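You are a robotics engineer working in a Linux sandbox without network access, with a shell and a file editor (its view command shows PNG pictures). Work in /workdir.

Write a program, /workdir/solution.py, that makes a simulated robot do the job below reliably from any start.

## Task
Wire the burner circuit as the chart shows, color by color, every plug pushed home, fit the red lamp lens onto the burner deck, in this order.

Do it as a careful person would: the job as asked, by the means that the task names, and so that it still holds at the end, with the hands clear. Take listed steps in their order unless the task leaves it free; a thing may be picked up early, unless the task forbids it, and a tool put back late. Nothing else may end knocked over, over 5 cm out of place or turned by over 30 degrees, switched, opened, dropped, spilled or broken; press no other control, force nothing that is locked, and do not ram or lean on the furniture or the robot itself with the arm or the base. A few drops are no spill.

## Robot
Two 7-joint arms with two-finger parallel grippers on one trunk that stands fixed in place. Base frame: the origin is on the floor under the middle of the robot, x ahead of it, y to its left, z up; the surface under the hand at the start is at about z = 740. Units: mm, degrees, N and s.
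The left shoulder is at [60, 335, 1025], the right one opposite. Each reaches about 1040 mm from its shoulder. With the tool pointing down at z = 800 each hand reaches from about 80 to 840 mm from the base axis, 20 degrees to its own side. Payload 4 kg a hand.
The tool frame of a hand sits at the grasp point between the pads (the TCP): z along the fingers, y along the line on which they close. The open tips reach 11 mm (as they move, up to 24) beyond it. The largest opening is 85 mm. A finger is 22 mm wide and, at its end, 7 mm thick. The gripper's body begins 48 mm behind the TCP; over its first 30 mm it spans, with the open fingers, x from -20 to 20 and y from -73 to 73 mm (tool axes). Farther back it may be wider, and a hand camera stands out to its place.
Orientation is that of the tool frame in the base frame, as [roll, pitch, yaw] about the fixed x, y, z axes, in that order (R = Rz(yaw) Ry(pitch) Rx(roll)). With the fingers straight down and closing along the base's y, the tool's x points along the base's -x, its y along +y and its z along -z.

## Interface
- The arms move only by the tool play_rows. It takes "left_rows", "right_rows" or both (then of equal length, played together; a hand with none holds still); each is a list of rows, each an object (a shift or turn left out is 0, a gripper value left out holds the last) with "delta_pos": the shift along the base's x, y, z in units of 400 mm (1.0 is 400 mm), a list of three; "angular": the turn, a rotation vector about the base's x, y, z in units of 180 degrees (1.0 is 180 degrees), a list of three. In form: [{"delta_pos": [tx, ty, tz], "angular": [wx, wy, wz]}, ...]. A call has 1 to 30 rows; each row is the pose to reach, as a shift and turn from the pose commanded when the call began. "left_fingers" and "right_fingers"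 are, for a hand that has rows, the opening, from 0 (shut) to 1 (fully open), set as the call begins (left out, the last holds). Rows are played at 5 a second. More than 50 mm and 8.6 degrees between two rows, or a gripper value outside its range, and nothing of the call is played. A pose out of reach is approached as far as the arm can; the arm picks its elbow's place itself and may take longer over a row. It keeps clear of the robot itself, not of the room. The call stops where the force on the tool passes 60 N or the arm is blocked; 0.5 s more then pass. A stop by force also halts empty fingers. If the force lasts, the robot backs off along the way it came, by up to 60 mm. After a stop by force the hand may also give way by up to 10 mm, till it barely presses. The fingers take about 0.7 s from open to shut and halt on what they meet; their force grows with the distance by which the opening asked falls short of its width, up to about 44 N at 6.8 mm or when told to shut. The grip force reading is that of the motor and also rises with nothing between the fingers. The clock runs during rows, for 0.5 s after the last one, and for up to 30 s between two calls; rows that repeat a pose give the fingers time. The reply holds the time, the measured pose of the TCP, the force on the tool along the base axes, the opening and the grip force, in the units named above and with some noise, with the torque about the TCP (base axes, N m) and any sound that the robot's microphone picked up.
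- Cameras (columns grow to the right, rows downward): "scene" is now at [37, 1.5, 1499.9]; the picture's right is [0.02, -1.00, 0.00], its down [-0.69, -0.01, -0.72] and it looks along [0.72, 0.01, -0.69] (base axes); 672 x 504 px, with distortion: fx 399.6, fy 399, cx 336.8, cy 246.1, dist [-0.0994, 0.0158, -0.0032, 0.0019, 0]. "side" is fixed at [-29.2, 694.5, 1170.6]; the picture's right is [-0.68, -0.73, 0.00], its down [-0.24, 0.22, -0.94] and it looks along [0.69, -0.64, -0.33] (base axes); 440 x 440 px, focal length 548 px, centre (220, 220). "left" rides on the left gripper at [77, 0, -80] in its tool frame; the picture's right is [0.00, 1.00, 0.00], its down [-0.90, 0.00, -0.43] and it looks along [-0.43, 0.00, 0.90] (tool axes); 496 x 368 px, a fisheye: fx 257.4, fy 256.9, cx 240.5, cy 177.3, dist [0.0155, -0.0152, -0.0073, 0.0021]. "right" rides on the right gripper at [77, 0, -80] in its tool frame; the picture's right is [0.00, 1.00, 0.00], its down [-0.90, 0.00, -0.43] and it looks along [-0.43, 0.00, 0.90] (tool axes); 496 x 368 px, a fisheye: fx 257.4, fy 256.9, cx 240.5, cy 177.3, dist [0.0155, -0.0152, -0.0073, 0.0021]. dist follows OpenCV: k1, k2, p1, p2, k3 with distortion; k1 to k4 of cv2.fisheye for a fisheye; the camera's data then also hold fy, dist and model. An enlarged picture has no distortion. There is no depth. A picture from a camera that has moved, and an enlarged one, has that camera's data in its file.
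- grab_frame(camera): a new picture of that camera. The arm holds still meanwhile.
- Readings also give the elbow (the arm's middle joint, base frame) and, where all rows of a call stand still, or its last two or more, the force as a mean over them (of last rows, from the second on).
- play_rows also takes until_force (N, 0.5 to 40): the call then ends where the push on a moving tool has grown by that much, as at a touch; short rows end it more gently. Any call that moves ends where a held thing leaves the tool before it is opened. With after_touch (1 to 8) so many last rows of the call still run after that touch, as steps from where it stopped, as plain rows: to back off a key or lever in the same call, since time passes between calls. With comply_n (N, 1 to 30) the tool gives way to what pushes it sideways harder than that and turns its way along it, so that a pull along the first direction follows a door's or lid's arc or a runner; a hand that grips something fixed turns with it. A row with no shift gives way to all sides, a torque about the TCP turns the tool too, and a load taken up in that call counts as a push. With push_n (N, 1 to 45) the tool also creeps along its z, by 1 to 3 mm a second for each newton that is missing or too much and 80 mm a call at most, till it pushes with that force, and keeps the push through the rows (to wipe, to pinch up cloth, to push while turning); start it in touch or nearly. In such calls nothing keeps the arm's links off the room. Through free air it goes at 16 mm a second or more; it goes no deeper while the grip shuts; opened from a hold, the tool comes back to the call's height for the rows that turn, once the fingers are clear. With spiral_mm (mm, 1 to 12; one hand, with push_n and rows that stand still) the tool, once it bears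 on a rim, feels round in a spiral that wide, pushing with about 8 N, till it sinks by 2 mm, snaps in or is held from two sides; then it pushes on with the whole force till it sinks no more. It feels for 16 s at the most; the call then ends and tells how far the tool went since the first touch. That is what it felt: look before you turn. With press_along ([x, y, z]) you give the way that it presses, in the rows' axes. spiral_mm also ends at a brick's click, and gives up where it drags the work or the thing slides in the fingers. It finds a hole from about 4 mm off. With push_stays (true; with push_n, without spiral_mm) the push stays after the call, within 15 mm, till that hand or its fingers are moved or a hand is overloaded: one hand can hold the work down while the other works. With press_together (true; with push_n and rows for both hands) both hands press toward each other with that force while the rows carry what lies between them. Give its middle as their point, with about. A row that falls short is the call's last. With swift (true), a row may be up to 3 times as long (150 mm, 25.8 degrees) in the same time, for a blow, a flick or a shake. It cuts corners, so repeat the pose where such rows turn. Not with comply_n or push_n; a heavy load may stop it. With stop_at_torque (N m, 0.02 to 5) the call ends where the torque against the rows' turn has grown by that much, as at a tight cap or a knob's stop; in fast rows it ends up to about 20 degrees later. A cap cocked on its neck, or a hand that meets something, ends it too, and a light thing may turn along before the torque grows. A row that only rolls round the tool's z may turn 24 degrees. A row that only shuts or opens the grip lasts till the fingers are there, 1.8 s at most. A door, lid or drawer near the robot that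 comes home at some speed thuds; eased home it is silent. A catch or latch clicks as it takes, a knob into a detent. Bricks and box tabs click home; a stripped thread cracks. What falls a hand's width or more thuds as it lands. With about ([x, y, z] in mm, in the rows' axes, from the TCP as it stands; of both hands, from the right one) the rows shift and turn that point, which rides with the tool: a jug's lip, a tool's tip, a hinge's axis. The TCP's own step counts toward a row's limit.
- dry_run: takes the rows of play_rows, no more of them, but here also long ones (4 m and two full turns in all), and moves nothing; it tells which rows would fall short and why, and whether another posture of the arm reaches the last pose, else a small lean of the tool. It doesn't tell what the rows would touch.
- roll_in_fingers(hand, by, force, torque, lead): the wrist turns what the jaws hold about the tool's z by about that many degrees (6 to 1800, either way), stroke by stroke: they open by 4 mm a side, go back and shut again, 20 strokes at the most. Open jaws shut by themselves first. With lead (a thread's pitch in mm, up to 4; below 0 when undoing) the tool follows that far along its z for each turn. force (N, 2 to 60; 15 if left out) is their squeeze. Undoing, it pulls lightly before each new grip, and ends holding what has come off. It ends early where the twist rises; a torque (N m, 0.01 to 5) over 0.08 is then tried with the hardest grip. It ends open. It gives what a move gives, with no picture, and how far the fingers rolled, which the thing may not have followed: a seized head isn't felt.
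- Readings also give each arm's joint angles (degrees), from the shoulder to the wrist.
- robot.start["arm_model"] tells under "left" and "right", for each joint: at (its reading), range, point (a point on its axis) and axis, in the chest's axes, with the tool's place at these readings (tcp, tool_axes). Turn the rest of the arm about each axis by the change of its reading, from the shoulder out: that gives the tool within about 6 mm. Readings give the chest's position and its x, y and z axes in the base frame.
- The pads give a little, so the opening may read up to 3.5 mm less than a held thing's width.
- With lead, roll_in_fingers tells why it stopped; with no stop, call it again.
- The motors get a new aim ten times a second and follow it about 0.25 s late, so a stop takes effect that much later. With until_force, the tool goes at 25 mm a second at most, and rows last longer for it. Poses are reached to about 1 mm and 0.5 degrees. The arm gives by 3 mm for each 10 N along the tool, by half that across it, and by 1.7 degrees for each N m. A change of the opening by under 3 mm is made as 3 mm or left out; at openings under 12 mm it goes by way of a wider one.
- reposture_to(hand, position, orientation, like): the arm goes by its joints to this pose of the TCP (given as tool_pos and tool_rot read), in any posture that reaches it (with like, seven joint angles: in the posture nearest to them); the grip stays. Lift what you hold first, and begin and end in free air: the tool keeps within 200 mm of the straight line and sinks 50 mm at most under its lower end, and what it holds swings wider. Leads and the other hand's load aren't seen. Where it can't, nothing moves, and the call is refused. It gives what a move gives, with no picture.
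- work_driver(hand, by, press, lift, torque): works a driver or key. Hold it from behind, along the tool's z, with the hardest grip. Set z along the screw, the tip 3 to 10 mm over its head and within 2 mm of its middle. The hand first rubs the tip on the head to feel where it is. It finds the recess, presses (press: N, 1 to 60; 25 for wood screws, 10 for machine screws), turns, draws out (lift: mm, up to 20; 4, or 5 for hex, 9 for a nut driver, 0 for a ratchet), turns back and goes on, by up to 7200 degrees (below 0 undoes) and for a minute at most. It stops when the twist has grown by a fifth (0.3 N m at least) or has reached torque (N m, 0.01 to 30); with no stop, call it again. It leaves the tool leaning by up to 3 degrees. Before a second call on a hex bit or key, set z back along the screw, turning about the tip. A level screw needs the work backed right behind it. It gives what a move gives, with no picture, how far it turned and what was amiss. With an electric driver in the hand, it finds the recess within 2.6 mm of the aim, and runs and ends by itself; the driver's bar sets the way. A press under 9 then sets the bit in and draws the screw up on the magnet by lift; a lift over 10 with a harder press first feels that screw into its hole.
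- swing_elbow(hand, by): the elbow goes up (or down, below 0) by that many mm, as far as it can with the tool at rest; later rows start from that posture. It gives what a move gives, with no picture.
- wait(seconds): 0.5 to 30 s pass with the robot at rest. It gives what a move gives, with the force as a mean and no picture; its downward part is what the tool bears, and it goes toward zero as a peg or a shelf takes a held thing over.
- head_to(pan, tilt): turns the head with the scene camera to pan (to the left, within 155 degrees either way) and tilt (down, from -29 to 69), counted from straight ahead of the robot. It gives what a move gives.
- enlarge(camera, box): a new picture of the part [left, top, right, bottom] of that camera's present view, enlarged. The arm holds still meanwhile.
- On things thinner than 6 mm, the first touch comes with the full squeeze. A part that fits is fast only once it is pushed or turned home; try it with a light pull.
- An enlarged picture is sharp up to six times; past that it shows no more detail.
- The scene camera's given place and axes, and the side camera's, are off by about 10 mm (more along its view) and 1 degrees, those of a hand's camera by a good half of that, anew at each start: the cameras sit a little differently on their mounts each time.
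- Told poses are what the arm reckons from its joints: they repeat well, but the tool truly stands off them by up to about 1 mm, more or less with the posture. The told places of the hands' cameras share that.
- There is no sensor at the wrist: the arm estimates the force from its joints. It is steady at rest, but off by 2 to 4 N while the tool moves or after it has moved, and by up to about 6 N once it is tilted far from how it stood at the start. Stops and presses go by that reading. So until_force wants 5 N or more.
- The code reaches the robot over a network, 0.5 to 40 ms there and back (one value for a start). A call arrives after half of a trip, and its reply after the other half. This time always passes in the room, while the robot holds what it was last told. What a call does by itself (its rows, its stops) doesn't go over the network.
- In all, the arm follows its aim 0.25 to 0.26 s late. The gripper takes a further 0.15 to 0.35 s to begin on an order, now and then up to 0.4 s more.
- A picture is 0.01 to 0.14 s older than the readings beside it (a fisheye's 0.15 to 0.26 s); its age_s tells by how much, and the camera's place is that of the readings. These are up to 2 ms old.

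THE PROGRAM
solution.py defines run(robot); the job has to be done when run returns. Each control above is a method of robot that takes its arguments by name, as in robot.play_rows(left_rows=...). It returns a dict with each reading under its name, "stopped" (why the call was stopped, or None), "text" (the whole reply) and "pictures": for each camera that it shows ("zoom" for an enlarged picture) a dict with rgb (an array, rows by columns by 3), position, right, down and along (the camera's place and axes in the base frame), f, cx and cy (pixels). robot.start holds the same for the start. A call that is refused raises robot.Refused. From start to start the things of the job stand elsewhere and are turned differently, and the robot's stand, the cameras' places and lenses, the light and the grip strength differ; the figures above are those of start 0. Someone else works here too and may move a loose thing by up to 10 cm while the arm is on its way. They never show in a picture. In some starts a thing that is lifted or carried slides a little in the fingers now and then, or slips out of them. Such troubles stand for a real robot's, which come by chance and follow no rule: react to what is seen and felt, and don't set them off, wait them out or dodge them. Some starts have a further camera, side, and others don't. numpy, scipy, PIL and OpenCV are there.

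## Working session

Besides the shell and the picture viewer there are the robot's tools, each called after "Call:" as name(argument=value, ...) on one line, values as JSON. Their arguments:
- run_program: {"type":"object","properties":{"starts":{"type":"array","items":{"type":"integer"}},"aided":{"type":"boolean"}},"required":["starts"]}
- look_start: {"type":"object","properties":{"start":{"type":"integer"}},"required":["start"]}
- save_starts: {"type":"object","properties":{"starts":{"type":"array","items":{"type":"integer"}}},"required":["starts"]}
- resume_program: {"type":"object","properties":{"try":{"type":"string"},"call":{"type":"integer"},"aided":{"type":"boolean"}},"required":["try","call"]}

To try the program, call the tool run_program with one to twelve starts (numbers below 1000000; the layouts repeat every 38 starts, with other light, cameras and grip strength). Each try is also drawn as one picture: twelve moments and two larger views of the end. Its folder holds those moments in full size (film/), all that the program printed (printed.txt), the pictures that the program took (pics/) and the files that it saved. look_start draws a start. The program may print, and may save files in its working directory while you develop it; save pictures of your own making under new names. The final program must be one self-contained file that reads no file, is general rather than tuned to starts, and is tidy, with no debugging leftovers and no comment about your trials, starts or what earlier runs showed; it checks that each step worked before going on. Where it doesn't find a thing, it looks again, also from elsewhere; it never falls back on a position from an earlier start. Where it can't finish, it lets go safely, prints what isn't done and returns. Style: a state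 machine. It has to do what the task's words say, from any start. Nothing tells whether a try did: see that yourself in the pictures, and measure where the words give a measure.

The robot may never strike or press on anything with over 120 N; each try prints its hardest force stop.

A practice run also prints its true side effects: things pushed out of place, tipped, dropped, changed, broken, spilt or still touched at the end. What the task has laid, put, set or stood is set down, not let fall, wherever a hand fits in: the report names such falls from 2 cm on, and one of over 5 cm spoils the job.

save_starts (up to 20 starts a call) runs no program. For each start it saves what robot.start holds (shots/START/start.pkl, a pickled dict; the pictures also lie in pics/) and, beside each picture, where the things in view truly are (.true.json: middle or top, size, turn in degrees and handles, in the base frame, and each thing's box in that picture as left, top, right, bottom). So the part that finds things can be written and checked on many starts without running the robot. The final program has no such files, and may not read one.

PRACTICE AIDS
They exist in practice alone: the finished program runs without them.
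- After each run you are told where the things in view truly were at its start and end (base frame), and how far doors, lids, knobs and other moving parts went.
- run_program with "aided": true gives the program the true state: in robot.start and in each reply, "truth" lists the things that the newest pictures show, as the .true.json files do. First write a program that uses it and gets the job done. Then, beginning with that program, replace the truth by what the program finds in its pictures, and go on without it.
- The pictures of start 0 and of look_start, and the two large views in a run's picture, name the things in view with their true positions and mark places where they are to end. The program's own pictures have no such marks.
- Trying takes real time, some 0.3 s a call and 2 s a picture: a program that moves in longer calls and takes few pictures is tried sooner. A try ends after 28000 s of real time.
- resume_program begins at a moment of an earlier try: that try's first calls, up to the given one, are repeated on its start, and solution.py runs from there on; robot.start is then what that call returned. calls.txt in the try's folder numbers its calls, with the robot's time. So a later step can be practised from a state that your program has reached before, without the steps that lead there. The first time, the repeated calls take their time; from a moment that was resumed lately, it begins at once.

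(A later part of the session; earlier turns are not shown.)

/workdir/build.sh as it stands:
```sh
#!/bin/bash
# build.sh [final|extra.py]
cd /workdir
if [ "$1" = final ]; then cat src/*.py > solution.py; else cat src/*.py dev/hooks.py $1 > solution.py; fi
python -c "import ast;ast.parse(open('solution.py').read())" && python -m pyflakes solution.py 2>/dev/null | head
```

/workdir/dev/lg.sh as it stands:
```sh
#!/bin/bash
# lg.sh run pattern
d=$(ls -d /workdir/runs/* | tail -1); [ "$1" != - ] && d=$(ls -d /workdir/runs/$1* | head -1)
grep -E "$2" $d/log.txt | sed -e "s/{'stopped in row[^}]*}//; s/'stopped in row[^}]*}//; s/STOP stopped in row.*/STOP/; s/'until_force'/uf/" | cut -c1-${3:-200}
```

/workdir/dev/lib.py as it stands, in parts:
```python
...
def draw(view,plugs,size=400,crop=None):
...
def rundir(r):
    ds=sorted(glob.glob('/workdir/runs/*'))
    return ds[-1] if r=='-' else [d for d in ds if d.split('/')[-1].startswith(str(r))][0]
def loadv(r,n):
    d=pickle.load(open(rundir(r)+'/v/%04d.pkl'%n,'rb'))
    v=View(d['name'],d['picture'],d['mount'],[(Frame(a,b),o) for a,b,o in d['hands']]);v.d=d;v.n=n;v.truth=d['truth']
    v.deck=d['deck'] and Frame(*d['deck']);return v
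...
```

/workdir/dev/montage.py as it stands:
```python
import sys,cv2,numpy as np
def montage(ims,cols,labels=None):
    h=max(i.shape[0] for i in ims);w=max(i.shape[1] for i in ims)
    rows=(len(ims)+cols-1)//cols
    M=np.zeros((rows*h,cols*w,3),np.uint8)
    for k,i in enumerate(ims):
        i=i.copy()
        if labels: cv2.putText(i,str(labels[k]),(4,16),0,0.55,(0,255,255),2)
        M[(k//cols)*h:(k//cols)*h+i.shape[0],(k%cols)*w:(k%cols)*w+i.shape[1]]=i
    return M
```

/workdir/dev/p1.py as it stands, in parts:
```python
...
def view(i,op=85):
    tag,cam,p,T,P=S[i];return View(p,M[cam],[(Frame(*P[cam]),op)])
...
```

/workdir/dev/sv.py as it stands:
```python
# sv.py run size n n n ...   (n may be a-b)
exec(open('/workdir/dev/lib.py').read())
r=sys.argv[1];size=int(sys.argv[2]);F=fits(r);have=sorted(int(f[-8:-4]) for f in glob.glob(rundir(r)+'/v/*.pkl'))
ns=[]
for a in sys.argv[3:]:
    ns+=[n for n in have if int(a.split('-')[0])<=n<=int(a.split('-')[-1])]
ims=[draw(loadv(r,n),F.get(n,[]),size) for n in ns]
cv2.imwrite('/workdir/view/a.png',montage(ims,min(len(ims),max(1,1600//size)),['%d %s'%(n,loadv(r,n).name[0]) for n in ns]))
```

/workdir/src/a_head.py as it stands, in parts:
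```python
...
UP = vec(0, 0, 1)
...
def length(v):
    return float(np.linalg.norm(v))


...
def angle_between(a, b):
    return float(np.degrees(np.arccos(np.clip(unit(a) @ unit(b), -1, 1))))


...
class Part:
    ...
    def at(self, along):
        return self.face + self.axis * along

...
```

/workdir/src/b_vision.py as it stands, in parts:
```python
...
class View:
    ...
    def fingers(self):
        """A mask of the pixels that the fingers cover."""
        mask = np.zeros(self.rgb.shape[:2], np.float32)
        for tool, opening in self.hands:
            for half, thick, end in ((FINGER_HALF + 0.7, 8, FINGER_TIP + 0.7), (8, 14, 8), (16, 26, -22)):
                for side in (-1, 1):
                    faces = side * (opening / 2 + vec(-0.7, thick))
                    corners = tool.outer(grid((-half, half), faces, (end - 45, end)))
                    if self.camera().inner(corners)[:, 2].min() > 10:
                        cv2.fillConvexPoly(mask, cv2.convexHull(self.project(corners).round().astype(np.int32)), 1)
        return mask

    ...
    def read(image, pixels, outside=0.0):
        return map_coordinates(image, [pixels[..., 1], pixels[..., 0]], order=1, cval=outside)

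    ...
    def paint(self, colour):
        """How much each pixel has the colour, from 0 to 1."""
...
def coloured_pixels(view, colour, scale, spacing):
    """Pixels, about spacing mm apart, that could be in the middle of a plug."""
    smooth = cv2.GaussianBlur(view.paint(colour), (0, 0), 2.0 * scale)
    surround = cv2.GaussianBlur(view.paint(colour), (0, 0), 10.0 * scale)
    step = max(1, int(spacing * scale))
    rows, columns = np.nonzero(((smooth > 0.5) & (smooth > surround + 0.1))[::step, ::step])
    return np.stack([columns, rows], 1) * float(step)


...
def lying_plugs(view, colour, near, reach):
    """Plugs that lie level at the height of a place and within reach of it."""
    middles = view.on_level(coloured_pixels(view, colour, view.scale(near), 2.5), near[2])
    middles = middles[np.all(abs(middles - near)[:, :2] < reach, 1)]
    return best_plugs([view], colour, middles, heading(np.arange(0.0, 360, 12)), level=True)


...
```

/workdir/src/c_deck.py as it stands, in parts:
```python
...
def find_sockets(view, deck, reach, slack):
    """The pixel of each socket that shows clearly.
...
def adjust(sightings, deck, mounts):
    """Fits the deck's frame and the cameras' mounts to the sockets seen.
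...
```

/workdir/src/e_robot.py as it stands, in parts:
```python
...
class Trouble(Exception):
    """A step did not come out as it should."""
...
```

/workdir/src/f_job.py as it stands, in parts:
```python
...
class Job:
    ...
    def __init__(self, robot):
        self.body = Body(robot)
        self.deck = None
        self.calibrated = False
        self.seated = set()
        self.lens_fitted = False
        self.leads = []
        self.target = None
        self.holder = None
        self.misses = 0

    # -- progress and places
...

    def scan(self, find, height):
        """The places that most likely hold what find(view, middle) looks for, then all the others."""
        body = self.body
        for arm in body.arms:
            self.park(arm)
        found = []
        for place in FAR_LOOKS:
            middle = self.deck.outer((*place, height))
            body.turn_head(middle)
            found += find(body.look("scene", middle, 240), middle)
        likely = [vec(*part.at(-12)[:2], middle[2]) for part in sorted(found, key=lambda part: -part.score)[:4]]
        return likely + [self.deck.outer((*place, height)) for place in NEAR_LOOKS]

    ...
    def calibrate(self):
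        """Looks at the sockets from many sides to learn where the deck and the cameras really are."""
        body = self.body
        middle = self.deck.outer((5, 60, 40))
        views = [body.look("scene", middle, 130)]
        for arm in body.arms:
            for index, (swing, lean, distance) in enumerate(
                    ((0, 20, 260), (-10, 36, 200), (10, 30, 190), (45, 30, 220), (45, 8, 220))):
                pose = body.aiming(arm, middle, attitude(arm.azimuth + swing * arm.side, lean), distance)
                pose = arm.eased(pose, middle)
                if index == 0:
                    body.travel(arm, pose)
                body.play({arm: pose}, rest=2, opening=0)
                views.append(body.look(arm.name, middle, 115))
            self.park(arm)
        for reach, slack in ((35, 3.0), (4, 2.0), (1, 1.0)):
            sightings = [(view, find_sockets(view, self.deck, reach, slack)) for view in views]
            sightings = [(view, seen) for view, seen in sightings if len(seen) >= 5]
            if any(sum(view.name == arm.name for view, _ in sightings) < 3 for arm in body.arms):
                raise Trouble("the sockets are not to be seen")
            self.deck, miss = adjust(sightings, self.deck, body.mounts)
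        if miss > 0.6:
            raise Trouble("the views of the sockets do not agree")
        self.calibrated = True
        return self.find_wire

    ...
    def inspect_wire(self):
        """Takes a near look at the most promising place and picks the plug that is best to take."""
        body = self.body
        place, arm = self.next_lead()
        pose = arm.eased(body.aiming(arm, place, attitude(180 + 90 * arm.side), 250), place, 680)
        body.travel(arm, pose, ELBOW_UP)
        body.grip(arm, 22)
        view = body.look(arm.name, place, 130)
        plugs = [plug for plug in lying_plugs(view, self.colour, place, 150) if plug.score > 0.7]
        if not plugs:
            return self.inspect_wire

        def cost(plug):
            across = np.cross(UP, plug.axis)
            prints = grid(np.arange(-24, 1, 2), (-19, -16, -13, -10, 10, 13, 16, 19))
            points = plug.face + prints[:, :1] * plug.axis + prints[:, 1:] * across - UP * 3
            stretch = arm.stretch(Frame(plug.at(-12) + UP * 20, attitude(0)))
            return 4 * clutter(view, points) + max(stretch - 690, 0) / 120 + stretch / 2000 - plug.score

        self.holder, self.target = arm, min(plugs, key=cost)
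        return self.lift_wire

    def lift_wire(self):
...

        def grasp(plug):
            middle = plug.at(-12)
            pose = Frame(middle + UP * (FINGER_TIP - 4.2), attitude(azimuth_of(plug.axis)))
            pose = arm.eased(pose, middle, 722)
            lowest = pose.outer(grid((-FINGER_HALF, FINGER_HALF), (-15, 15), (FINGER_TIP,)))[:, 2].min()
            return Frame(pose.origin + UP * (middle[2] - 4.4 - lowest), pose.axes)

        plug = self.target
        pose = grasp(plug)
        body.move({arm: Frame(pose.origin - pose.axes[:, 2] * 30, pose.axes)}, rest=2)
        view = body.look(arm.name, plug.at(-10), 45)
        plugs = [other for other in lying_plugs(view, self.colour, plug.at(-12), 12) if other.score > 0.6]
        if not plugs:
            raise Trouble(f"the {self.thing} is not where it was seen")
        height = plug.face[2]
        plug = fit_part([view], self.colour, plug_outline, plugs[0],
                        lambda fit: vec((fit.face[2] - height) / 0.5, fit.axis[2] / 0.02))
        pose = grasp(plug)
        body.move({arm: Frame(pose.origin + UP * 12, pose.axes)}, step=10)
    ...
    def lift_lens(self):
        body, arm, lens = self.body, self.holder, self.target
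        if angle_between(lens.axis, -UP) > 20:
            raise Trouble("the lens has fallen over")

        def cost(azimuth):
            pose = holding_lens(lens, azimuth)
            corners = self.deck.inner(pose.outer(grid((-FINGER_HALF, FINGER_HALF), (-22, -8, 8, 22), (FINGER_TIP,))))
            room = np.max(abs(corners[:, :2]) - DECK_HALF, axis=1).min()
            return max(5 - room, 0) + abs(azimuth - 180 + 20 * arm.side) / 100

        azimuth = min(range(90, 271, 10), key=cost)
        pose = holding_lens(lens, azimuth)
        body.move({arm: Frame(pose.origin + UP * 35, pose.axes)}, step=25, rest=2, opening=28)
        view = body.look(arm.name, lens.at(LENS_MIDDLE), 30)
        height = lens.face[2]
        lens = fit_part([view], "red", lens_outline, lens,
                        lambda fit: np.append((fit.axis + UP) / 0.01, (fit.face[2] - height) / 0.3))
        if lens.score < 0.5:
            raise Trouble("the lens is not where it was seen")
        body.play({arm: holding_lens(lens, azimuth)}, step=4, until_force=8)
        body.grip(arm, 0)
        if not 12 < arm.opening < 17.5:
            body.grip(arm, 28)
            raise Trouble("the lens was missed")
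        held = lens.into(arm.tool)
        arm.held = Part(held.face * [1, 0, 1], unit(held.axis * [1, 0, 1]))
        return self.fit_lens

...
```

Call:
run_program(starts=[0,1,2,5], aided=true)

```text
start 0: the program ran to its end; ended at 292 s after 204 calls; force stops 0; side effects: none; picture: runs/019_start0/film.png
truly, at the start (base frame, mm): black wire middle [826.0, 325.0, 743.0]; black bullet plug middle [778.0, 247.0, 745.0], turned 157.0 degrees; black bullet plug middle [820.0, 234.0, 745.0], turned -13.0 degrees; red wire middle [657.0, 303.0, 743.0]; red bullet plug middle [639.0, 214.0, 745.0], turned 179.0 degrees; red bullet plug middle [683.0, 216.0, 745.0], turned 12.0 degrees; orange wire middle [504.0, 259.0, 743.0]; orange bullet plug middle [437.0, 197.0, 745.0], turned -26.0 degrees; orange bullet plug middle [474.0, 173.0, 745.0], turned -30.0 degrees; yellow wire middle [729.0, -335.0, 743.0]; yellow bullet plug middle [690.0, -252.0, 745.0], turned 15.0 degrees; yellow bullet plug middle [733.0, -243.0, 745.0], turned 15.0 degrees; blue wire middle [611.0, -397.0, 743.0]; blue bullet plug middle [578.0, -312.0, 745.0], turned 171.0 degrees; blue bullet plug middle [621.0, -307.0, 745.0], turned 19.0 degrees; burner deck middle [648.0, -5.0, 764.0], turned -90.0 degrees
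truly, at the end (base frame, mm): black wire middle [826.0, 325.0, 743.0]; black bullet plug middle [778.0, 247.0, 745.0], turned 157.0 degrees; black bullet plug middle [820.0, 234.0, 745.0], turned -13.0 degrees; red wire middle [657.0, 303.0, 743.0]; red bullet plug middle [639.0, 214.0, 745.0], turned 179.0 degrees; red bullet plug middle [683.0, 216.0, 745.0], turned 12.0 degrees; orange wire middle [504.0, 259.0, 743.0]; orange bullet plug middle [437.0, 197.0, 745.0], turned -26.0 degrees; orange bullet plug middle [474.0, 173.0, 745.0], turned -30.0 degrees; yellow wire middle [729.0, -335.0, 743.0]; yellow bullet plug middle [690.0, -252.0, 745.0], turned 15.0 degrees; yellow bullet plug middle [733.0, -243.0, 745.0], turned 15.0 degrees; blue wire middle [611.0, -397.0, 743.0]; blue bullet plug middle [578.0, -312.0, 745.0], turned 171.0 degrees; blue bullet plug middle [621.0, -307.0, 745.0], turned 19.0 degrees; burner deck middle [648.0, -5.0, 764.0], turned -90.0 degrees
the black plug is not where it was seen
the black plug is not where it was seen
the black plug is not where it was seen
the black plug is not where it was seen
the black plug is not where it was seen
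the black plug is not where it was seen
reposture_to was refused: it found no way there; nothing moved
the black plug is not where it was seen
the black plug is not where it was seen
the black plug is not where it was seen
the black plug is not where it was seen
not done: the black wire from supply L1 to switch L1
not done: the red wire from supply L2 to switch L2
not done: the orange wire from switch P to lamp P
not done: the yellow wire from switch H1 to element H1
not done: the blue wire from switch H2 to element H2
not done: the red lens on the lamp

start 1: the program ran to its end; ended at 322 s after 210 calls; force stops 0; side effects: none; picture: runs/019_start1/film.png
truly, at the start (base frame, mm): black wire middle [665.0, 360.0, 743.0]; black bullet plug middle [653.0, 273.0, 745.0], turned -174.0 degrees; black bullet plug middle [682.0, 270.0, 745.0], turned -179.0 degrees; red wire middle [404.0, 305.0, 743.0]; red bullet plug middle [418.0, 215.0, 745.0], turned -161.0 degrees; red bullet plug middle [458.0, 232.0, 745.0], turned 32.0 degrees; orange wire middle [586.0, 381.0, 743.0]; orange bullet plug middle [555.0, 291.0, 745.0], turned -9.0 degrees; orange bullet plug middle [596.0, 296.0, 745.0], turned -10.0 degrees; yellow wire middle [786.0, -256.0, 743.0]; yellow bullet plug middle [730.0, -183.0, 745.0], turned 27.0 degrees; yellow bullet plug middle [771.0, -166.0, 745.0], turned 27.0 degrees; blue wire middle [555.0, -325.0, 743.0]; blue bullet plug middle [579.0, -236.0, 745.0], turned 135.0 degrees; blue bullet plug middle [617.0, -257.0, 745.0], turned -18.0 degrees; burner deck middle [598.0, 45.0, 764.0], turned -90.0 degrees
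truly, at the end (base frame, mm): black wire middle [665.0, 360.0, 743.0]; black bullet plug middle [653.0, 273.0, 745.0], turned -174.0 degrees; black bullet plug middle [682.0, 270.0, 745.0], turned -179.0 degrees; red wire middle [404.0, 305.0, 743.0]; red bullet plug middle [418.0, 215.0, 745.0], turned -161.0 degrees; red bullet plug middle [458.0, 232.0, 745.0], turned 32.0 degrees; orange wire middle [586.0, 381.0, 743.0]; orange bullet plug middle [555.0, 291.0, 745.0], turned -9.0 degrees; orange bullet plug middle [596.0, 296.0, 745.0], turned -10.0 degrees; yellow wire middle [786.0, -256.0, 743.0]; yellow bullet plug middle [730.0, -183.0, 745.0], turned 27.0 degrees; yellow bullet plug middle [771.0, -166.0, 745.0], turned 27.0 degrees; blue wire middle [555.0, -325.0, 743.0]; blue bullet plug middle [579.0, -236.0, 745.0], turned 135.0 degrees; blue bullet plug middle [617.0, -257.0, 745.0], turned -18.0 degrees; burner deck middle [598.0, 45.0, 764.0], turned -90.0 degrees
the black plug is not where it was seen
the black plug is not where it was seen
the black plug is not where it was seen
the black plug is not where it was seen
the black plug is not where it was seen
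the black plug is not where it was seen
the black plug is not where it was seen
the black plug is not where it was seen
the black plug is not where it was seen
the black plug is not where it was seen
the black plug is not where it was seen
not done: the black wire from supply L1 to switch L1
not done: the red wire from supply L2 to switch L2
not done: the orange wire from switch P to lamp P
not done: the yellow wire from switch H1 to element H1
not done: the blue wire from switch H2 to element H2
not done: the red lens on the lamp

start 2: the program ran to its end; ended at 398 s after 280 calls; force stops 0; side effects: none; picture: runs/019_start2/film.png
truly, at the start (base frame, mm): black wire middle [661.0, 382.0, 743.0]; black bullet plug middle [689.0, 295.0, 745.0], turned 32.0 degrees; black bullet plug middle [726.0, 319.0, 745.0], turned -149.0 degrees; red wire middle [619.0, 412.0, 744.0]; red bullet plug middle [557.0, 344.0, 745.0], turned -30.0 degrees; red bullet plug middle [596.0, 325.0, 746.0], turned -11.0 degrees; orange wire middle [396.0, 269.0, 743.0]; orange bullet plug middle [393.0, 178.0, 745.0], turned 19.0 degrees; orange bullet plug middle [436.0, 187.0, 745.0], turned 15.0 degrees; yellow wire middle [671.0, -334.0, 743.0]; yellow bullet plug middle [645.0, -246.0, 745.0], turned 6.0 degrees; yellow bullet plug middle [689.0, -244.0, 745.0], turned 6.0 degrees; blue wire middle [437.0, -301.0, 743.0]; blue bullet plug middle [452.0, -210.0, 745.0], turned 140.0 degrees; blue bullet plug middle [493.0, -228.0, 745.0], turned -12.0 degrees; burner deck middle [598.0, 45.0, 764.0], turned -90.0 degrees
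truly, at the end (base frame, mm): black wire middle [661.0, 382.0, 743.0]; black bullet plug middle [689.0, 295.0, 745.0], turned 32.0 degrees; black bullet plug middle [726.0, 319.0, 745.0], turned -149.0 degrees; red wire middle [619.0, 412.0, 744.0]; red bullet plug middle [557.0, 344.0, 745.0], turned -30.0 degrees; red bullet plug middle [596.0, 325.0, 746.0], turned -11.0 degrees; orange wire middle [396.0, 269.0, 743.0]; orange bullet plug middle [393.0, 178.0, 745.0], turned 19.0 degrees; orange bullet plug middle [436.0, 187.0, 745.0], turned 15.0 degrees; yellow wire middle [671.0, -334.0, 743.0]; yellow bullet plug middle [645.0, -246.0, 745.0], turned 6.0 degrees; yellow bullet plug middle [689.0, -244.0, 745.0], turned 6.0 degrees; blue wire middle [437.0, -301.0, 743.0]; blue bullet plug middle [452.0, -210.0, 745.0], turned 140.0 degrees; blue bullet plug middle [493.0, -228.0, 745.0], turned -12.0 degrees; burner deck middle [598.0, 45.0, 764.0], turned -90.0 degrees
the sockets are not to be seen
the sockets are not to be seen
the sockets are not to be seen
the sockets are not to be seen
the sockets are not to be seen
the black plug is not where it was seen
the black plug is not where it was seen
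the black plug is not where it was seen
the black plug is not where it was seen
the black plug is not where it was seen
the black plug is not where it was seen
not done: the black wire from supply L1 to switch L1
not done: the red wire from supply L2 to switch L2
not done: the orange wire from switch P to lamp P
not done: the yellow wire from switch H1 to element H1
not done: the blue wire from switch H2 to element H2
not done: the red lens on the lamp

start 5: the program ran to its end; ended at 320 s after 210 calls; force stops 0; side effects: none; picture: runs/019_start5/film.png
truly, at the start (base frame, mm): black wire middle [807.0, 272.0, 743.0]; black bullet plug middle [787.0, 183.0, 745.0], turned 175.0 degrees; black bullet plug middle [831.0, 184.0, 745.0], turned 6.0 degrees; red wire middle [613.0, 297.0, 743.0]; red bullet plug middle [596.0, 208.0, 745.0], turned 179.0 degrees; red bullet plug middle [640.0, 210.0, 745.0], turned 13.0 degrees; orange wire middle [544.0, 273.0, 743.0]; orange bullet plug middle [486.0, 202.0, 745.0], turned -19.0 degrees; orange bullet plug middle [526.0, 183.0, 745.0], turned -23.0 degrees; yellow wire middle [619.0, -446.0, 743.0]; yellow bullet plug middle [645.0, -357.0, 745.0], turned 133.0 degrees; yellow bullet plug middle [683.0, -381.0, 746.0], turned 57.0 degrees; blue wire middle [682.0, -375.0, 743.0]; blue bullet plug middle [674.0, -284.0, 745.0], turned 169.0 degrees; blue bullet plug middle [718.0, -291.0, 745.0], turned -2.0 degrees; burner deck middle [598.0, -55.0, 764.0], turned -90.0 degrees
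truly, at the end (base frame, mm): black wire middle [807.0, 272.0, 743.0]; black bullet plug middle [787.0, 183.0, 745.0], turned 175.0 degrees; black bullet plug middle [831.0, 184.0, 745.0], turned 6.0 degrees; red wire middle [613.0, 297.0, 743.0]; red bullet plug middle [596.0, 208.0, 745.0], turned 179.0 degrees; red bullet plug middle [640.0, 210.0, 745.0], turned 13.0 degrees; orange wire middle [544.0, 273.0, 743.0]; orange bullet plug middle [486.0, 202.0, 745.0], turned -19.0 degrees; orange bullet plug middle [526.0, 183.0, 745.0], turned -23.0 degrees; yellow wire middle [619.0, -446.0, 743.0]; yellow bullet plug middle [645.0, -357.0, 745.0], turned 133.0 degrees; yellow bullet plug middle [683.0, -381.0, 746.0], turned 57.0 degrees; blue wire middle [682.0, -375.0, 743.0]; blue bullet plug middle [674.0, -284.0, 745.0], turned 169.0 degrees; blue bullet plug middle [718.0, -291.0, 745.0], turned -2.0 degrees; burner deck middle [598.0, -55.0, 764.0], turned -90.0 degrees
the black plug is not where it was seen
the black plug is not where it was seen
the black plug is not where it was seen
the black plug is not where it was seen
the black plug is not where it was seen
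the black plug is not where it was seen
the black plug is not where it was seen
the black plug is not where it was seen
the black plug is not where it was seen
the black plug is not where it was seen
the black plug is not where it was seen
not done: the black wire from supply L1 to switch L1
not done: the red wire from supply L2 to switch L2
not done: the orange wire from switch P to lamp P
not done: the yellow wire from switch H1 to element H1
not done: the blue wire from switch H2 to element H2
not done: the red lens on the lamp
```

```bash
cd /workdir; ls runs | tail -4
```

```text
019_start0
019_start1
019_start2
019_start5
```

```bash
cd /workdir && dev/lg.sh 019_start0 "." 190 | sed -n '28,44p'; dev/lg.sh 019_start2 "find_deck|adjust|TROUBLE" 150 | head -14; python dev/sv.py 019_start0 320 32-46
```

```text
   > lying_plugs 0.3s [41] [777.7 247.9 744.9] tilt 90.0 az 252 s0.99 err[-0.3  0.9 -0.1] truetilt 90 | [371.7 215.7 744.9] tilt 90.0 az 0 s0.93 err[-406.3  -31.3   -0.1] truetilt 90 | [337.
== inspect_wire black after #41
  #42 62s repo L[782.3 248.4 898.8] F[ 0.  0. -1.] w0.0 q[ -2  57 -24  47  23  65  74]   
  #43 64s play L[782.2 248.4 898.9] F[ 0.  0. -2.] w22.0   
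   > lying_plugs 0.1s [44] [777.7 246.4 744.9] tilt 90.0 az 253 s0.99 err[-0.3 -0.6 -0.1] truetilt 90 | [820.6 234.2 744.9] tilt 90.0 az 253 s0.91 err[ 0.6  0.2 -0.1] truetilt 90 | [761.5 33
== lift_wire black after #44
  #45 66s play L[759.5 342.7 794.3] F[ 0. -1. -1.] w22.0   
   > lying_plugs 0.0s [46] 
!! TROUBLE lift_wire the black plug is not where it was seen
== recover black after #46
== find_wire black after #46
  #47 68s play L[760.2 341.8 959.2] F[ 0. -0. -1.] w22.0   
  #48 74s repo L[ 380.6  440.1 1020.2] F[ 1. -0. -4.] w22.0 q[ -73   85 -146  116   62  107  164]   
   > lying_plugs 0.3s [51] [819.1 234.4 744.9] tilt 90.0 az 252 s0.99 err[-0.9  0.4 -0.1] truetilt 90 | [777.  247.6 744.9] tilt 90.0 az 252 s0.99 err[-1.   0.6 -0.1] truetilt 90 | [559.3 62
   > lying_plugs 0.3s [54] [ 350.4 -328.2  744.9] tilt 90.0 az 144 s0.77 err[-427.6 -575.2   -0.1] truetilt 90 | [ 553.2 -504.1  744.9] tilt 90.0 az 360 s0.68 err[-224.8 -751.1   -0.1] truet
   > lying_plugs 0.3s [57] [777.9 248.1 744.9] tilt 90.0 az 252 s1.00 err[-0.1  1.1 -0.1] truetilt 90 | [370.1 215.7 744.9] tilt 90.0 az 0 s0.93 err[-407.9  -31.3   -0.1] truetilt 90 | [266.
== inspect_wire black after #57
   > find_deck 0.2s (array([594.,  38., 740.]), 0.0)
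!! TROUBLE calibrate the sockets are not to be seen
   > find_deck 0.2s (array([594.,  38., 740.]), 0.7500000000000001)
!! TROUBLE calibrate the sockets are not to be seen
   > find_deck 0.2s (array([594.,  38., 740.]), 0.7500000000000001)
!! TROUBLE calibrate the sockets are not to be seen
   > find_deck 0.2s (array([594.,  38., 740.]), 0.0)
!! TROUBLE calibrate the sockets are not to be seen
   > find_deck 0.2s (array([594.,  38., 740.]), 0.0)
!! TROUBLE calibrate the sockets are not to be seen
   > find_deck 0.3s (array([594.,  38., 740.]), 0.0)
   > adjust 0.2s (array([596.7,  45.4, 739.4]), 0.13, 0.04, [10, 10, 8, 10, 10, 10, 8, 5, 5, 8], {'scene': array([-1.9, -7. , 14.1, -0.4, -0.4, -0. ])
   > adjust 0.2s (array([596.9,  45.5, 739.3]), 0.15, 0.03, [10, 10, 8, 10, 10, 10, 10, 8, 9, 10, 10], {'scene': array([-1.9, -7. , 14.3, -0.4, -0.4, 
   > adjust 0.2s (array([596.9,  45.5, 739.3]), 0.14, 0.04, [10, 10, 8, 10, 10, 10, 10, 8, 9, 10, 10], {'scene': array([-2. , -7. , 14.3, -0.4, -0.4, 
```

View /workdir/view/a.png

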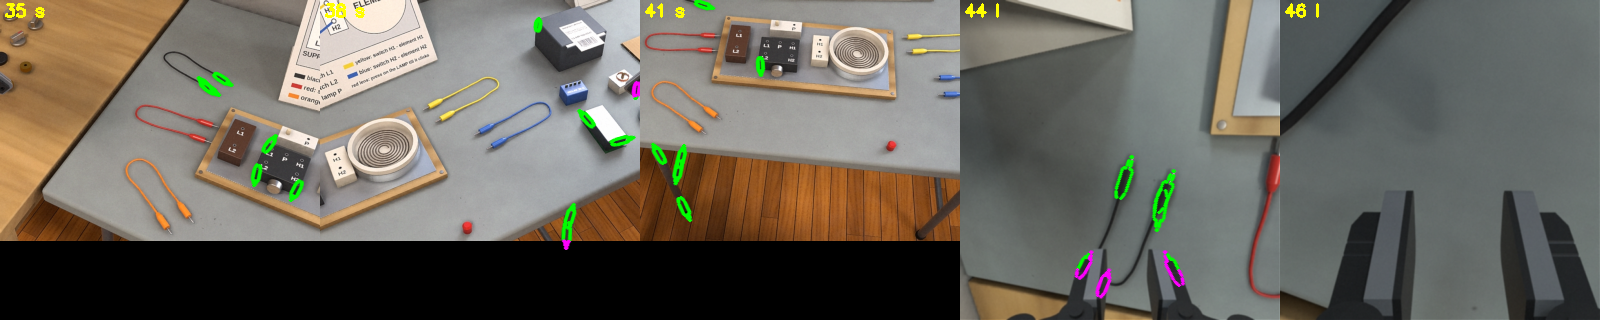

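```bash
cd /workdir && cat > dev/t6.py <<'E'
exec(open('/workdir/dev/lib.py').read())
r='019_start2'
have=sorted(int(f[-8:-4]) for f in glob.glob(rundir(r)+'/v/*.pkl'))
V=[loadv(r,n) for n in have[1:12]]
D=V[1].deck
for reach,slack in ((35,3),(35,4.5)):
    print([len(find_sockets(v,D,reach,slack)) for v in V])
ims=[]
for v in V[5:]:
    I=draw(v,[],266);k=266/max(v.rgb.shape)
    for u in find_sockets(v,D,35,3).values(): cv2.circle(I,tuple((u*k).astype(int).tolist()),4,(0,255,0),1)
    ims.append(I)
cv2.imwrite('view/a.png',np.hstack(ims))
E
python dev/t6.py; dev/lg.sh 019_start2 "adjust" 400 | tail -1
```

```text
[10, 10, 8, 10, 10, 10, 7, 4, 4, 3, 8]
[10, 10, 8, 10, 10, 10, 8, 5, 5, 6, 10]
   > adjust 0.2s (array([596.9,  45.5, 739.3]), 0.14, 0.04, [10, 10, 8, 10, 10, 10, 10, 8, 9, 10, 10], {'scene': array([-2. , -7. , 14.3, -0.4, -0.4, -0. ]), 'left': array([ 1.1,  1.3,  1.4,  0.7,  0.5, -0.2]), 'right': array([-1.5,  5. , -6.1, -0.9, -0.5, -0.4])})
```

View /workdir/view/a.png

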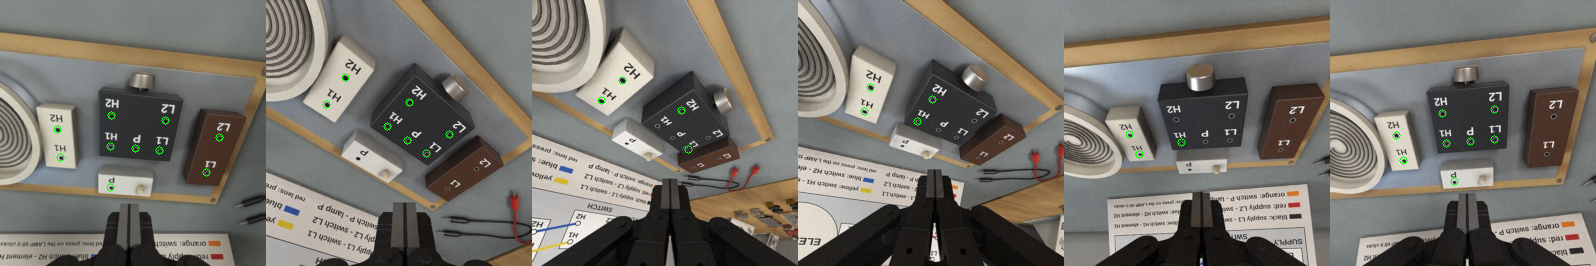

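```bash
cd /workdir && python - <<'E'
s=open('src/f_job.py').read()
a=s.index("        for reach, slack in ((35, 3.0)"); b=s.index("        self.calibrated = True")
s=s[:a]+'''        for reach, slack, needed in ((35, 4.0, 1), (20, 3.0, 2), (3, 1.5, 3), (1, 1.0, 3)):
            sightings = [(view, find_sockets(view, self.deck, reach, slack)) for view in views]
            sightings = [(view, seen) for view, seen in sightings if len(seen) >= 6]
            if any(sum(view.name == arm.name for view, _ in sightings) < needed for arm in body.arms):
                raise Trouble("the sockets are not to be seen")
            self.deck, miss = adjust(sightings, self.deck, body.mounts)
        if miss > 0.6:
            raise Trouble("the views of the sockets do not agree")
'''+s[b:]
s=s.replace('''        self.target = None
        self.holder = None
''','''        self.tried = []
        self.target = None
        self.holder = None
''')
s=s.replace('''    def scan(self, find, height):''','''    def promise(self, part):
        """How well a part was seen, less something for each time that the hand went there in vain."""
        return part.score - 0.3 * sum(length(part.face - place) < 15 for place in self.tried)

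    def scan(self, find, height):''')
s=s.replace("sorted(found, key=lambda part: -part.score)[:4]]","sorted(found, key=self.promise, reverse=True)[:5]]")
s=s.replace('''        plugs = [plug for plug in lying_plugs(view, self.colour, place, 150) if plug.score > 0.7]
''','''        plugs = [plug for plug in lying_plugs(view, self.colour, place, 150) if self.promise(plug) > 0.6]
''')
s=s.replace("stretch / 2000 - plug.score","stretch / 2000 - self.promise(plug)")
s=s.replace('''        plug = self.target
        pose = grasp(plug)
''','''        plug = self.target
        self.tried.append(plug.face)
        pose = grasp(plug)
''')
s=s.replace("        self.misses = 0\n        return self.find_wire if","        self.misses, self.tried = 0, []\n        return self.find_wire if")
s=s.replace('''        if angle_between(lens.axis, -UP) > 20:''','''        self.tried.append(lens.face)
        if angle_between(lens.axis, -UP) > 20:''')
open('src/f_job.py','w').write(s)
s=open('src/b_vision.py').read()
s=s.replace('''    surround = cv2.GaussianBlur(view.paint(colour), (0, 0), 10.0 * scale)
''','''    surround = cv2.GaussianBlur(view.paint(colour), (0, 0), 10.0 * scale)
    free = cv2.GaussianBlur(view.fingers, (0, 0), 2.0 * scale) < 0.1
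''').replace("((smooth > 0.5) & (smooth > surround + 0.1))[::step, ::step]","(free & (smooth > 0.5) & (smooth > surround + 0.1))[::step, ::step]")
open('src/b_vision.py','w').write(s)
E
cat > dev/t6.py <<'E'
exec(open('/workdir/dev/lib.py').read())
v=loadv('019_start0',44); P=lying_plugs(v,'black',v.d['point'],150); print([(p.at(-9).round(),round(p.score,2)) for p in P])
I=draw(v,P,500); M=cv2.resize(v.fingers,(500,500)); I[...,0]=np.maximum(I[...,0],(M*160).astype(np.uint8))
v=loadv('019_start0',46); J=draw(v,[],500);M=cv2.resize(v.fingers,(500,500)); J[...,0]=np.maximum(J[...,0],(M*160).astype(np.uint8))
cv2.imwrite('view/a.png',np.hstack([I,J]))
E
python dev/t6.py
```

```text
[(array([778., 246., 745.]), 0.99), (array([821., 234., 745.]), 0.91), (array([762., 336., 745.]), 0.8), (array([874., 354., 745.]), 0.73), (array([782., 269., 745.]), 0.7), (array([829., 254., 745.]), 0.61)]
```

View /workdir/view/a.png

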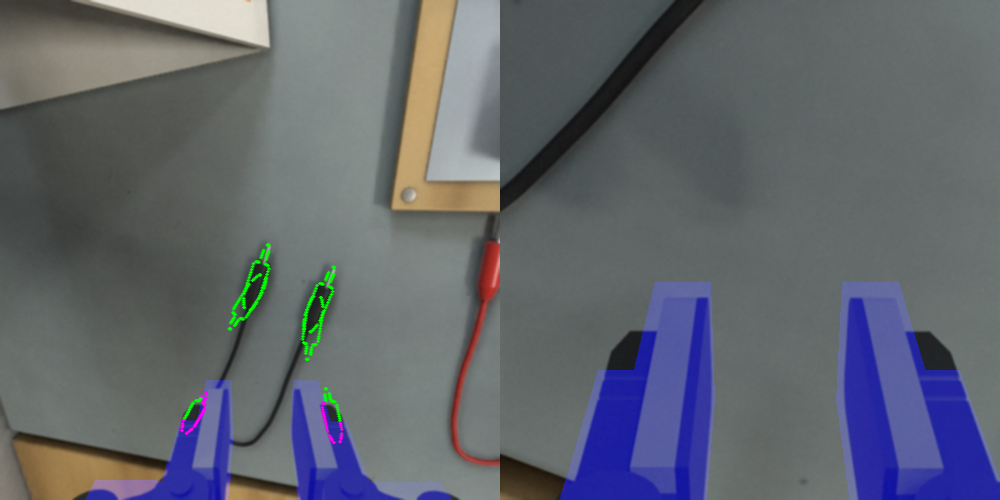

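```bash
cd /workdir && python - <<'E'
s=open('src/b_vision.py').read()
s=s.replace("(8, 14, 8), (16, 26, -22)","(8, 14, 19), (16, 26, -22)")
open('src/b_vision.py','w').write(s)
s=open('src/f_job.py').read()
s=s.replace('''        plugs = [plug for plug in lying_plugs(view, self.colour, place, 150) if self.promise(plug) > 0.6]
''','''        plugs = lying_plugs(view, self.colour, place, 150)[:2]
        plugs = [plug for plug in plugs if plug.score > max(0.65, plugs[0].score - 0.2) and self.promise(plug) > 0.2]
''')
open('src/f_job.py','w').write(s)
E
python dev/t6.py; ./build.sh; cat > dev/sum.sh <<'E'
#!/bin/bash
# sum.sh RUN : one block a start
for d in /workdir/runs/$1_start*; do echo "## $(basename $d) calls $(tail -1 $d/calls.txt | cut -d' ' -f1) snaps $(grep -c "'heard': '.*\(snap\|click\)" $d/log.txt)"; grep -E "TROUBLE|STOP|thud|REFUSED|Error|crack" $d/log.txt -n | grep -v "'until_force'" | cut -c1-${2:-130} | head -${3:-12}; done
E
chmod +x dev/sum.sh
```

```text
[(array([778., 246., 745.]), 0.99), (array([821., 234., 745.]), 0.91), (array([782., 269., 745.]), 0.69), (array([829., 254., 745.]), 0.61), (array([832., 264., 745.]), 0.57), (array([791., 278., 745.]), 0.55)]
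```

Call:
run_program(starts=[2], aided=true)

```text
start 2: the program ran to its end; ended at 830 s after 616 calls; force stops 0; side effects: none; picture: runs/020_start2/film.png
truly, at the start (base frame, mm): black wire middle [661.0, 382.0, 743.0]; black bullet plug middle [689.0, 295.0, 745.0], turned 32.0 degrees; black bullet plug middle [726.0, 319.0, 745.0], turned -149.0 degrees; red wire middle [619.0, 412.0, 744.0]; red bullet plug middle [557.0, 344.0, 745.0], turned -30.0 degrees; red bullet plug middle [596.0, 325.0, 746.0], turned -11.0 degrees; orange wire middle [396.0, 269.0, 743.0]; orange bullet plug middle [393.0, 178.0, 745.0], turned 19.0 degrees; orange bullet plug middle [436.0, 187.0, 745.0], turned 15.0 degrees; yellow wire middle [671.0, -334.0, 743.0]; yellow bullet plug middle [645.0, -246.0, 745.0], turned 6.0 degrees; yellow bullet plug middle [689.0, -244.0, 745.0], turned 6.0 degrees; blue wire middle [437.0, -301.0, 743.0]; blue bullet plug middle [452.0, -210.0, 745.0], turned 140.0 degrees; blue bullet plug middle [493.0, -228.0, 745.0], turned -12.0 degrees; burner deck middle [598.0, 45.0, 764.0], turned -90.0 degrees
truly, at the end (base frame, mm): black wire middle [644.0, 154.0, 802.0]; black bullet plug middle [624.0, 195.0, 787.0], turned -174.0 degrees; black bullet plug middle [598.0, 131.0, 791.0], turned 107.0 degrees; red wire middle [611.0, 159.0, 817.0]; red bullet plug middle [578.0, 195.0, 787.0], turned -161.0 degrees; red bullet plug middle [564.0, 131.0, 791.0], turned 108.0 degrees; orange wire middle [665.0, 123.0, 803.0]; orange bullet plug middle [598.0, 103.0, 791.0], turned -104.0 degrees; orange bullet plug middle [657.0, 77.0, 787.0], turned 108.0 degrees; yellow wire middle [648.0,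 53.0, 810.0]; yellow bullet plug middle [619.0, 17.0, 787.0], turned -8.0 degrees; yellow bullet plug middle [598.0, 75.0, 791.0], turned 109.0 degrees; blue wire middle [617.0, 60.0, 828.0]; blue bullet plug middle [585.0, 17.0, 787.0], turned -10.0 degrees; blue bullet plug middle [564.0, 75.0, 791.0], turned 105.0 degrees; burner deck middle [598.0, 45.0, 764.0], turned -90.0 degrees
the lens has fallen over
```

```bash
cd /workdir; awk '/== find_lens/{f=1} f' runs/020_start2/log.txt | grep -v "repo\|find_\|> fit_part.*s0\.[0-4]" | cut -c1-150 | head -90; python dev/sv.py 020 266 540-616
```

```text
   > lens_spots 0.0s 525 [([615.0, 204.0, 740.0], 0.64), ([603.0, 136.0, 740.0], 0.63)]
   > lens_spots 0.0s 528 [([504.0, -292.0, 740.0], 0.89)]
   > lens_spots 0.0s 531 [([605.0, 141.0, 740.0], 0.6), ([609.0, 205.0, 740.0], 0.54)]
== inspect_lens  after #531
  #533 693s play R[ 450.  -338.   902.3] F[ 0.  2. -0.] w30.4   
   > lens_spots 0.0s 534 [([502.0, -291.0, 740.0], 0.93)]
  #536 695s play R[ 509.  -285.2  888.8] F[-1.  0. -0.] w30.4   
   > lens_spots 0.0s 537 [([501.0, -294.0, 740.0], 0.88)]
   > lens_spots 0.0s 535 [([502.0, -291.0, 740.0], 0.95)]
   > lens_spots 0.0s 538 [([501.0, -293.0, 740.0], 0.93)]
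   > fit_part 0.1s [535, 538] [ 501.9 -292.2  749. ] tilt 1.6 az 319 s0.71
   > fit_part 0.2s [535, 538] [ 502.  -292.2  745. ] tilt 178.4 az 139 s0.73
== lift_lens  after #538
!! TROUBLE lift_lens the lens has fallen over
== recover  after #538
  #539 698s play R[ 508.7 -285.5  960.1] F[ 1. -0. -0.] w30.4   
   > lens_spots 0.0s 543 [([618.0, 205.0, 740.0], 0.65), ([602.0, 136.0, 740.0], 0.62)]
   > lens_spots 0.0s 546 [([504.0, -293.0, 740.0], 0.87)]
   > lens_spots 0.0s 549 [([607.0, 205.0, 740.0], 0.55), ([600.0, 140.0, 740.0], 0.49)]
== inspect_lens  after #549
  #551 724s play L[563.7 250.3 901.1] F[0. 1. 1.] w30.0   
   > lens_spots 0.0s 552 [([574.0, 189.0, 740.0], 0.8), ([556.0, 103.0, 740.0], 0.61)]
  #554 726s play L[581.3 183.7 888.4] F[-0. -0. -0.] w30.0   
   > lens_spots 0.0s 555 [([533.0, 134.0, 740.0], 0.68)]
   > lens_spots 0.0s 553 []
   > lens_spots 0.0s 556 [([533.0, 133.0, 740.0], 0.68)]
== inspect_lens  after #556
  #557 727s play L[580.9 183.5 900.2] F[ 0. -3. -1.] w30.0   
  #559 731s play L[547.9 181.9 901.2] F[ 3. -0. -0.] w30.0   
   > lens_spots 0.0s 560 [([560.0, 125.0, 740.0], 0.85), ([578.0, 203.0, 740.0], 0.81)]
  #562 732s play L[567.4 119.5 888.3] F[ 1. -0.  1.] w30.0   
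   > lens_spots 0.0s 563 [([544.0, 152.0, 740.0], 0.6)]
   > lens_spots 0.0s 561 [([560.0, 125.0, 740.0], 0.72)]
   > lens_spots 0.0s 564 [([538.0, 158.0, 740.0], 0.64)]
== inspect_lens  after #564
  #565 735s play L[567.4 120.  960.6] F[ 0. -1. -1.] w30.0   
  #568 756s play R[ 449.7 -339.1  901.5] F[-1.  0. -1.] w30.4   
   > lens_spots 0.0s 569 [([502.0, -292.0, 740.0], 0.92)]
  #571 758s play R[ 508.7 -286.1  889. ] F[-0.  0.  2.] w30.4   
   > lens_spots 0.0s 572 [([501.0, -292.0, 740.0], 0.86)]
   > lens_spots 0.0s 570 [([503.0, -292.0, 740.0], 0.95)]
   > lens_spots 0.0s 573 [([501.0, -293.0, 740.0], 0.93)]
   > fit_part 0.1s [570, 573] [ 501.9 -292.2  749.3] tilt 0.1 az 94 s0.94
== lift_lens  after #573
  #574 761s play R[ 495.5 -294.9  804.7] F[-0. -0. -1.] w27.6   
   > fit_part 0.1s [575] [ 501.6 -292.5  749.3] tilt 0.1 az 108 s0.96
  #576 763s play R[ 494.7 -295.1  769.6] F[-0.  0. -1.] w27.2 {'until_force': 8}  
  #577 765s play R[ 495.5 -294.8  769.6] F[-1.  2.  0.] w16.0   
== fit_lens  after #577
  #578 767s play R[ 494.7 -295.1  963.6] F[-0.  1. -0.] w16.0   
  #579 772s play L[623.4 221.6 969.5] F[ 0.  2. -0.] w30.0 R[624.7 114.2 967.5] F[-1.  0.  0.] w16.0   
   > fit_part 0.1s [580, 581] [631.5 115.3 947.9] tilt 0.1 az 163 s0.80
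  #582 774s play L[466.2 325.8 970.5] F[ 1. -0.  0.] w30.0   
  #583 776s play R[628.2 114.3 848.9] F[-2. -0.  0.] w16.0   
  #584 778s play R[628.4 114.3 819.7] F[ 0. -1.  1.] w16.0 REL[-16.1  -0.2  13.2] {'until_force': 8}  
  #585 780s play R[647.1 114.5 818.9] F[-5.  0.  1.] w16.0 REL[ 2.5 -0.  12.3]   
  #587 781s play R[643.6 118.9 819.1] F[-1. -0.  1.] w16.0 REL[-0.9  4.4 12.6]   
  #589 782s play R[640.4 113.7 819.1] F[-1. -0. -0.] w16.0 REL[-4.1 -0.8 12.6]   
  #591 783s play R[643.9 110.3 819.6] F[-1. -0.  0.] w16.0 REL[-0.6 -4.2 13.1]   
  #593 784s play R[647.9 115.1 819.3] F[-3. -2.  2.] w16.0 REL[ 3.3  0.6 12.7]   
  #595 785s play R[644.3 114.5 819.6] F[-1.  0. -0.] w16.0 REL[-0.2 -0.  13.1]   
  #597 788s play R[644.  114.3 808.6] F[-4. -2.  6.] w16.0 REL[-0.4 -0.1  2.1] {'push_n': 7}  
  #598 790s play R[644.3 114.8 807.7] F[-6. -4. 18.] w16.0 REL[0.1 0.4 1.2] {'push_n': 18}  
  #599 793s play R[644.  114.6 806.5] F[-10.  -8.  28.] w16.0 REL[-0.1  0.3  0.1] {'push_n': 28} {'heard': 'snap'} 
  #600 795s play R[644.3 114.6 806.6] F[0. 0. 1.] w16.0 REL[-0.2  0.2  0.1] {'push_n': 2}  
  #602 797s play R[643.6 114.7 807.7] F[-2. -0.  4.] w22.8 REL[-0.9  0.3  1.2]   
  #603 798s play R[644.6 114.  831.5] F[-2.  0.  0.] w22.8   
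  #604 801s play R[593.3 103.2 951.1] F[-1.  0. -1.] w22.8   
== check_wires  after #605
  #606 802s play L[466.6 325.5 970.2] F[ 0. -1.  0.] w30.0   
  #607 806s play R[ 467.4 -135.2  970. ] F[-1.  0. -0.] w22.8   
== finish  after #612
  #613 809s play L[466.6 325.5 970.2] F[ 0. -1. -0.] w30.0   
  #615 812s play R[ 467.3 -134.6  970.4] F[-1.  0. -1.] w30.0   
```

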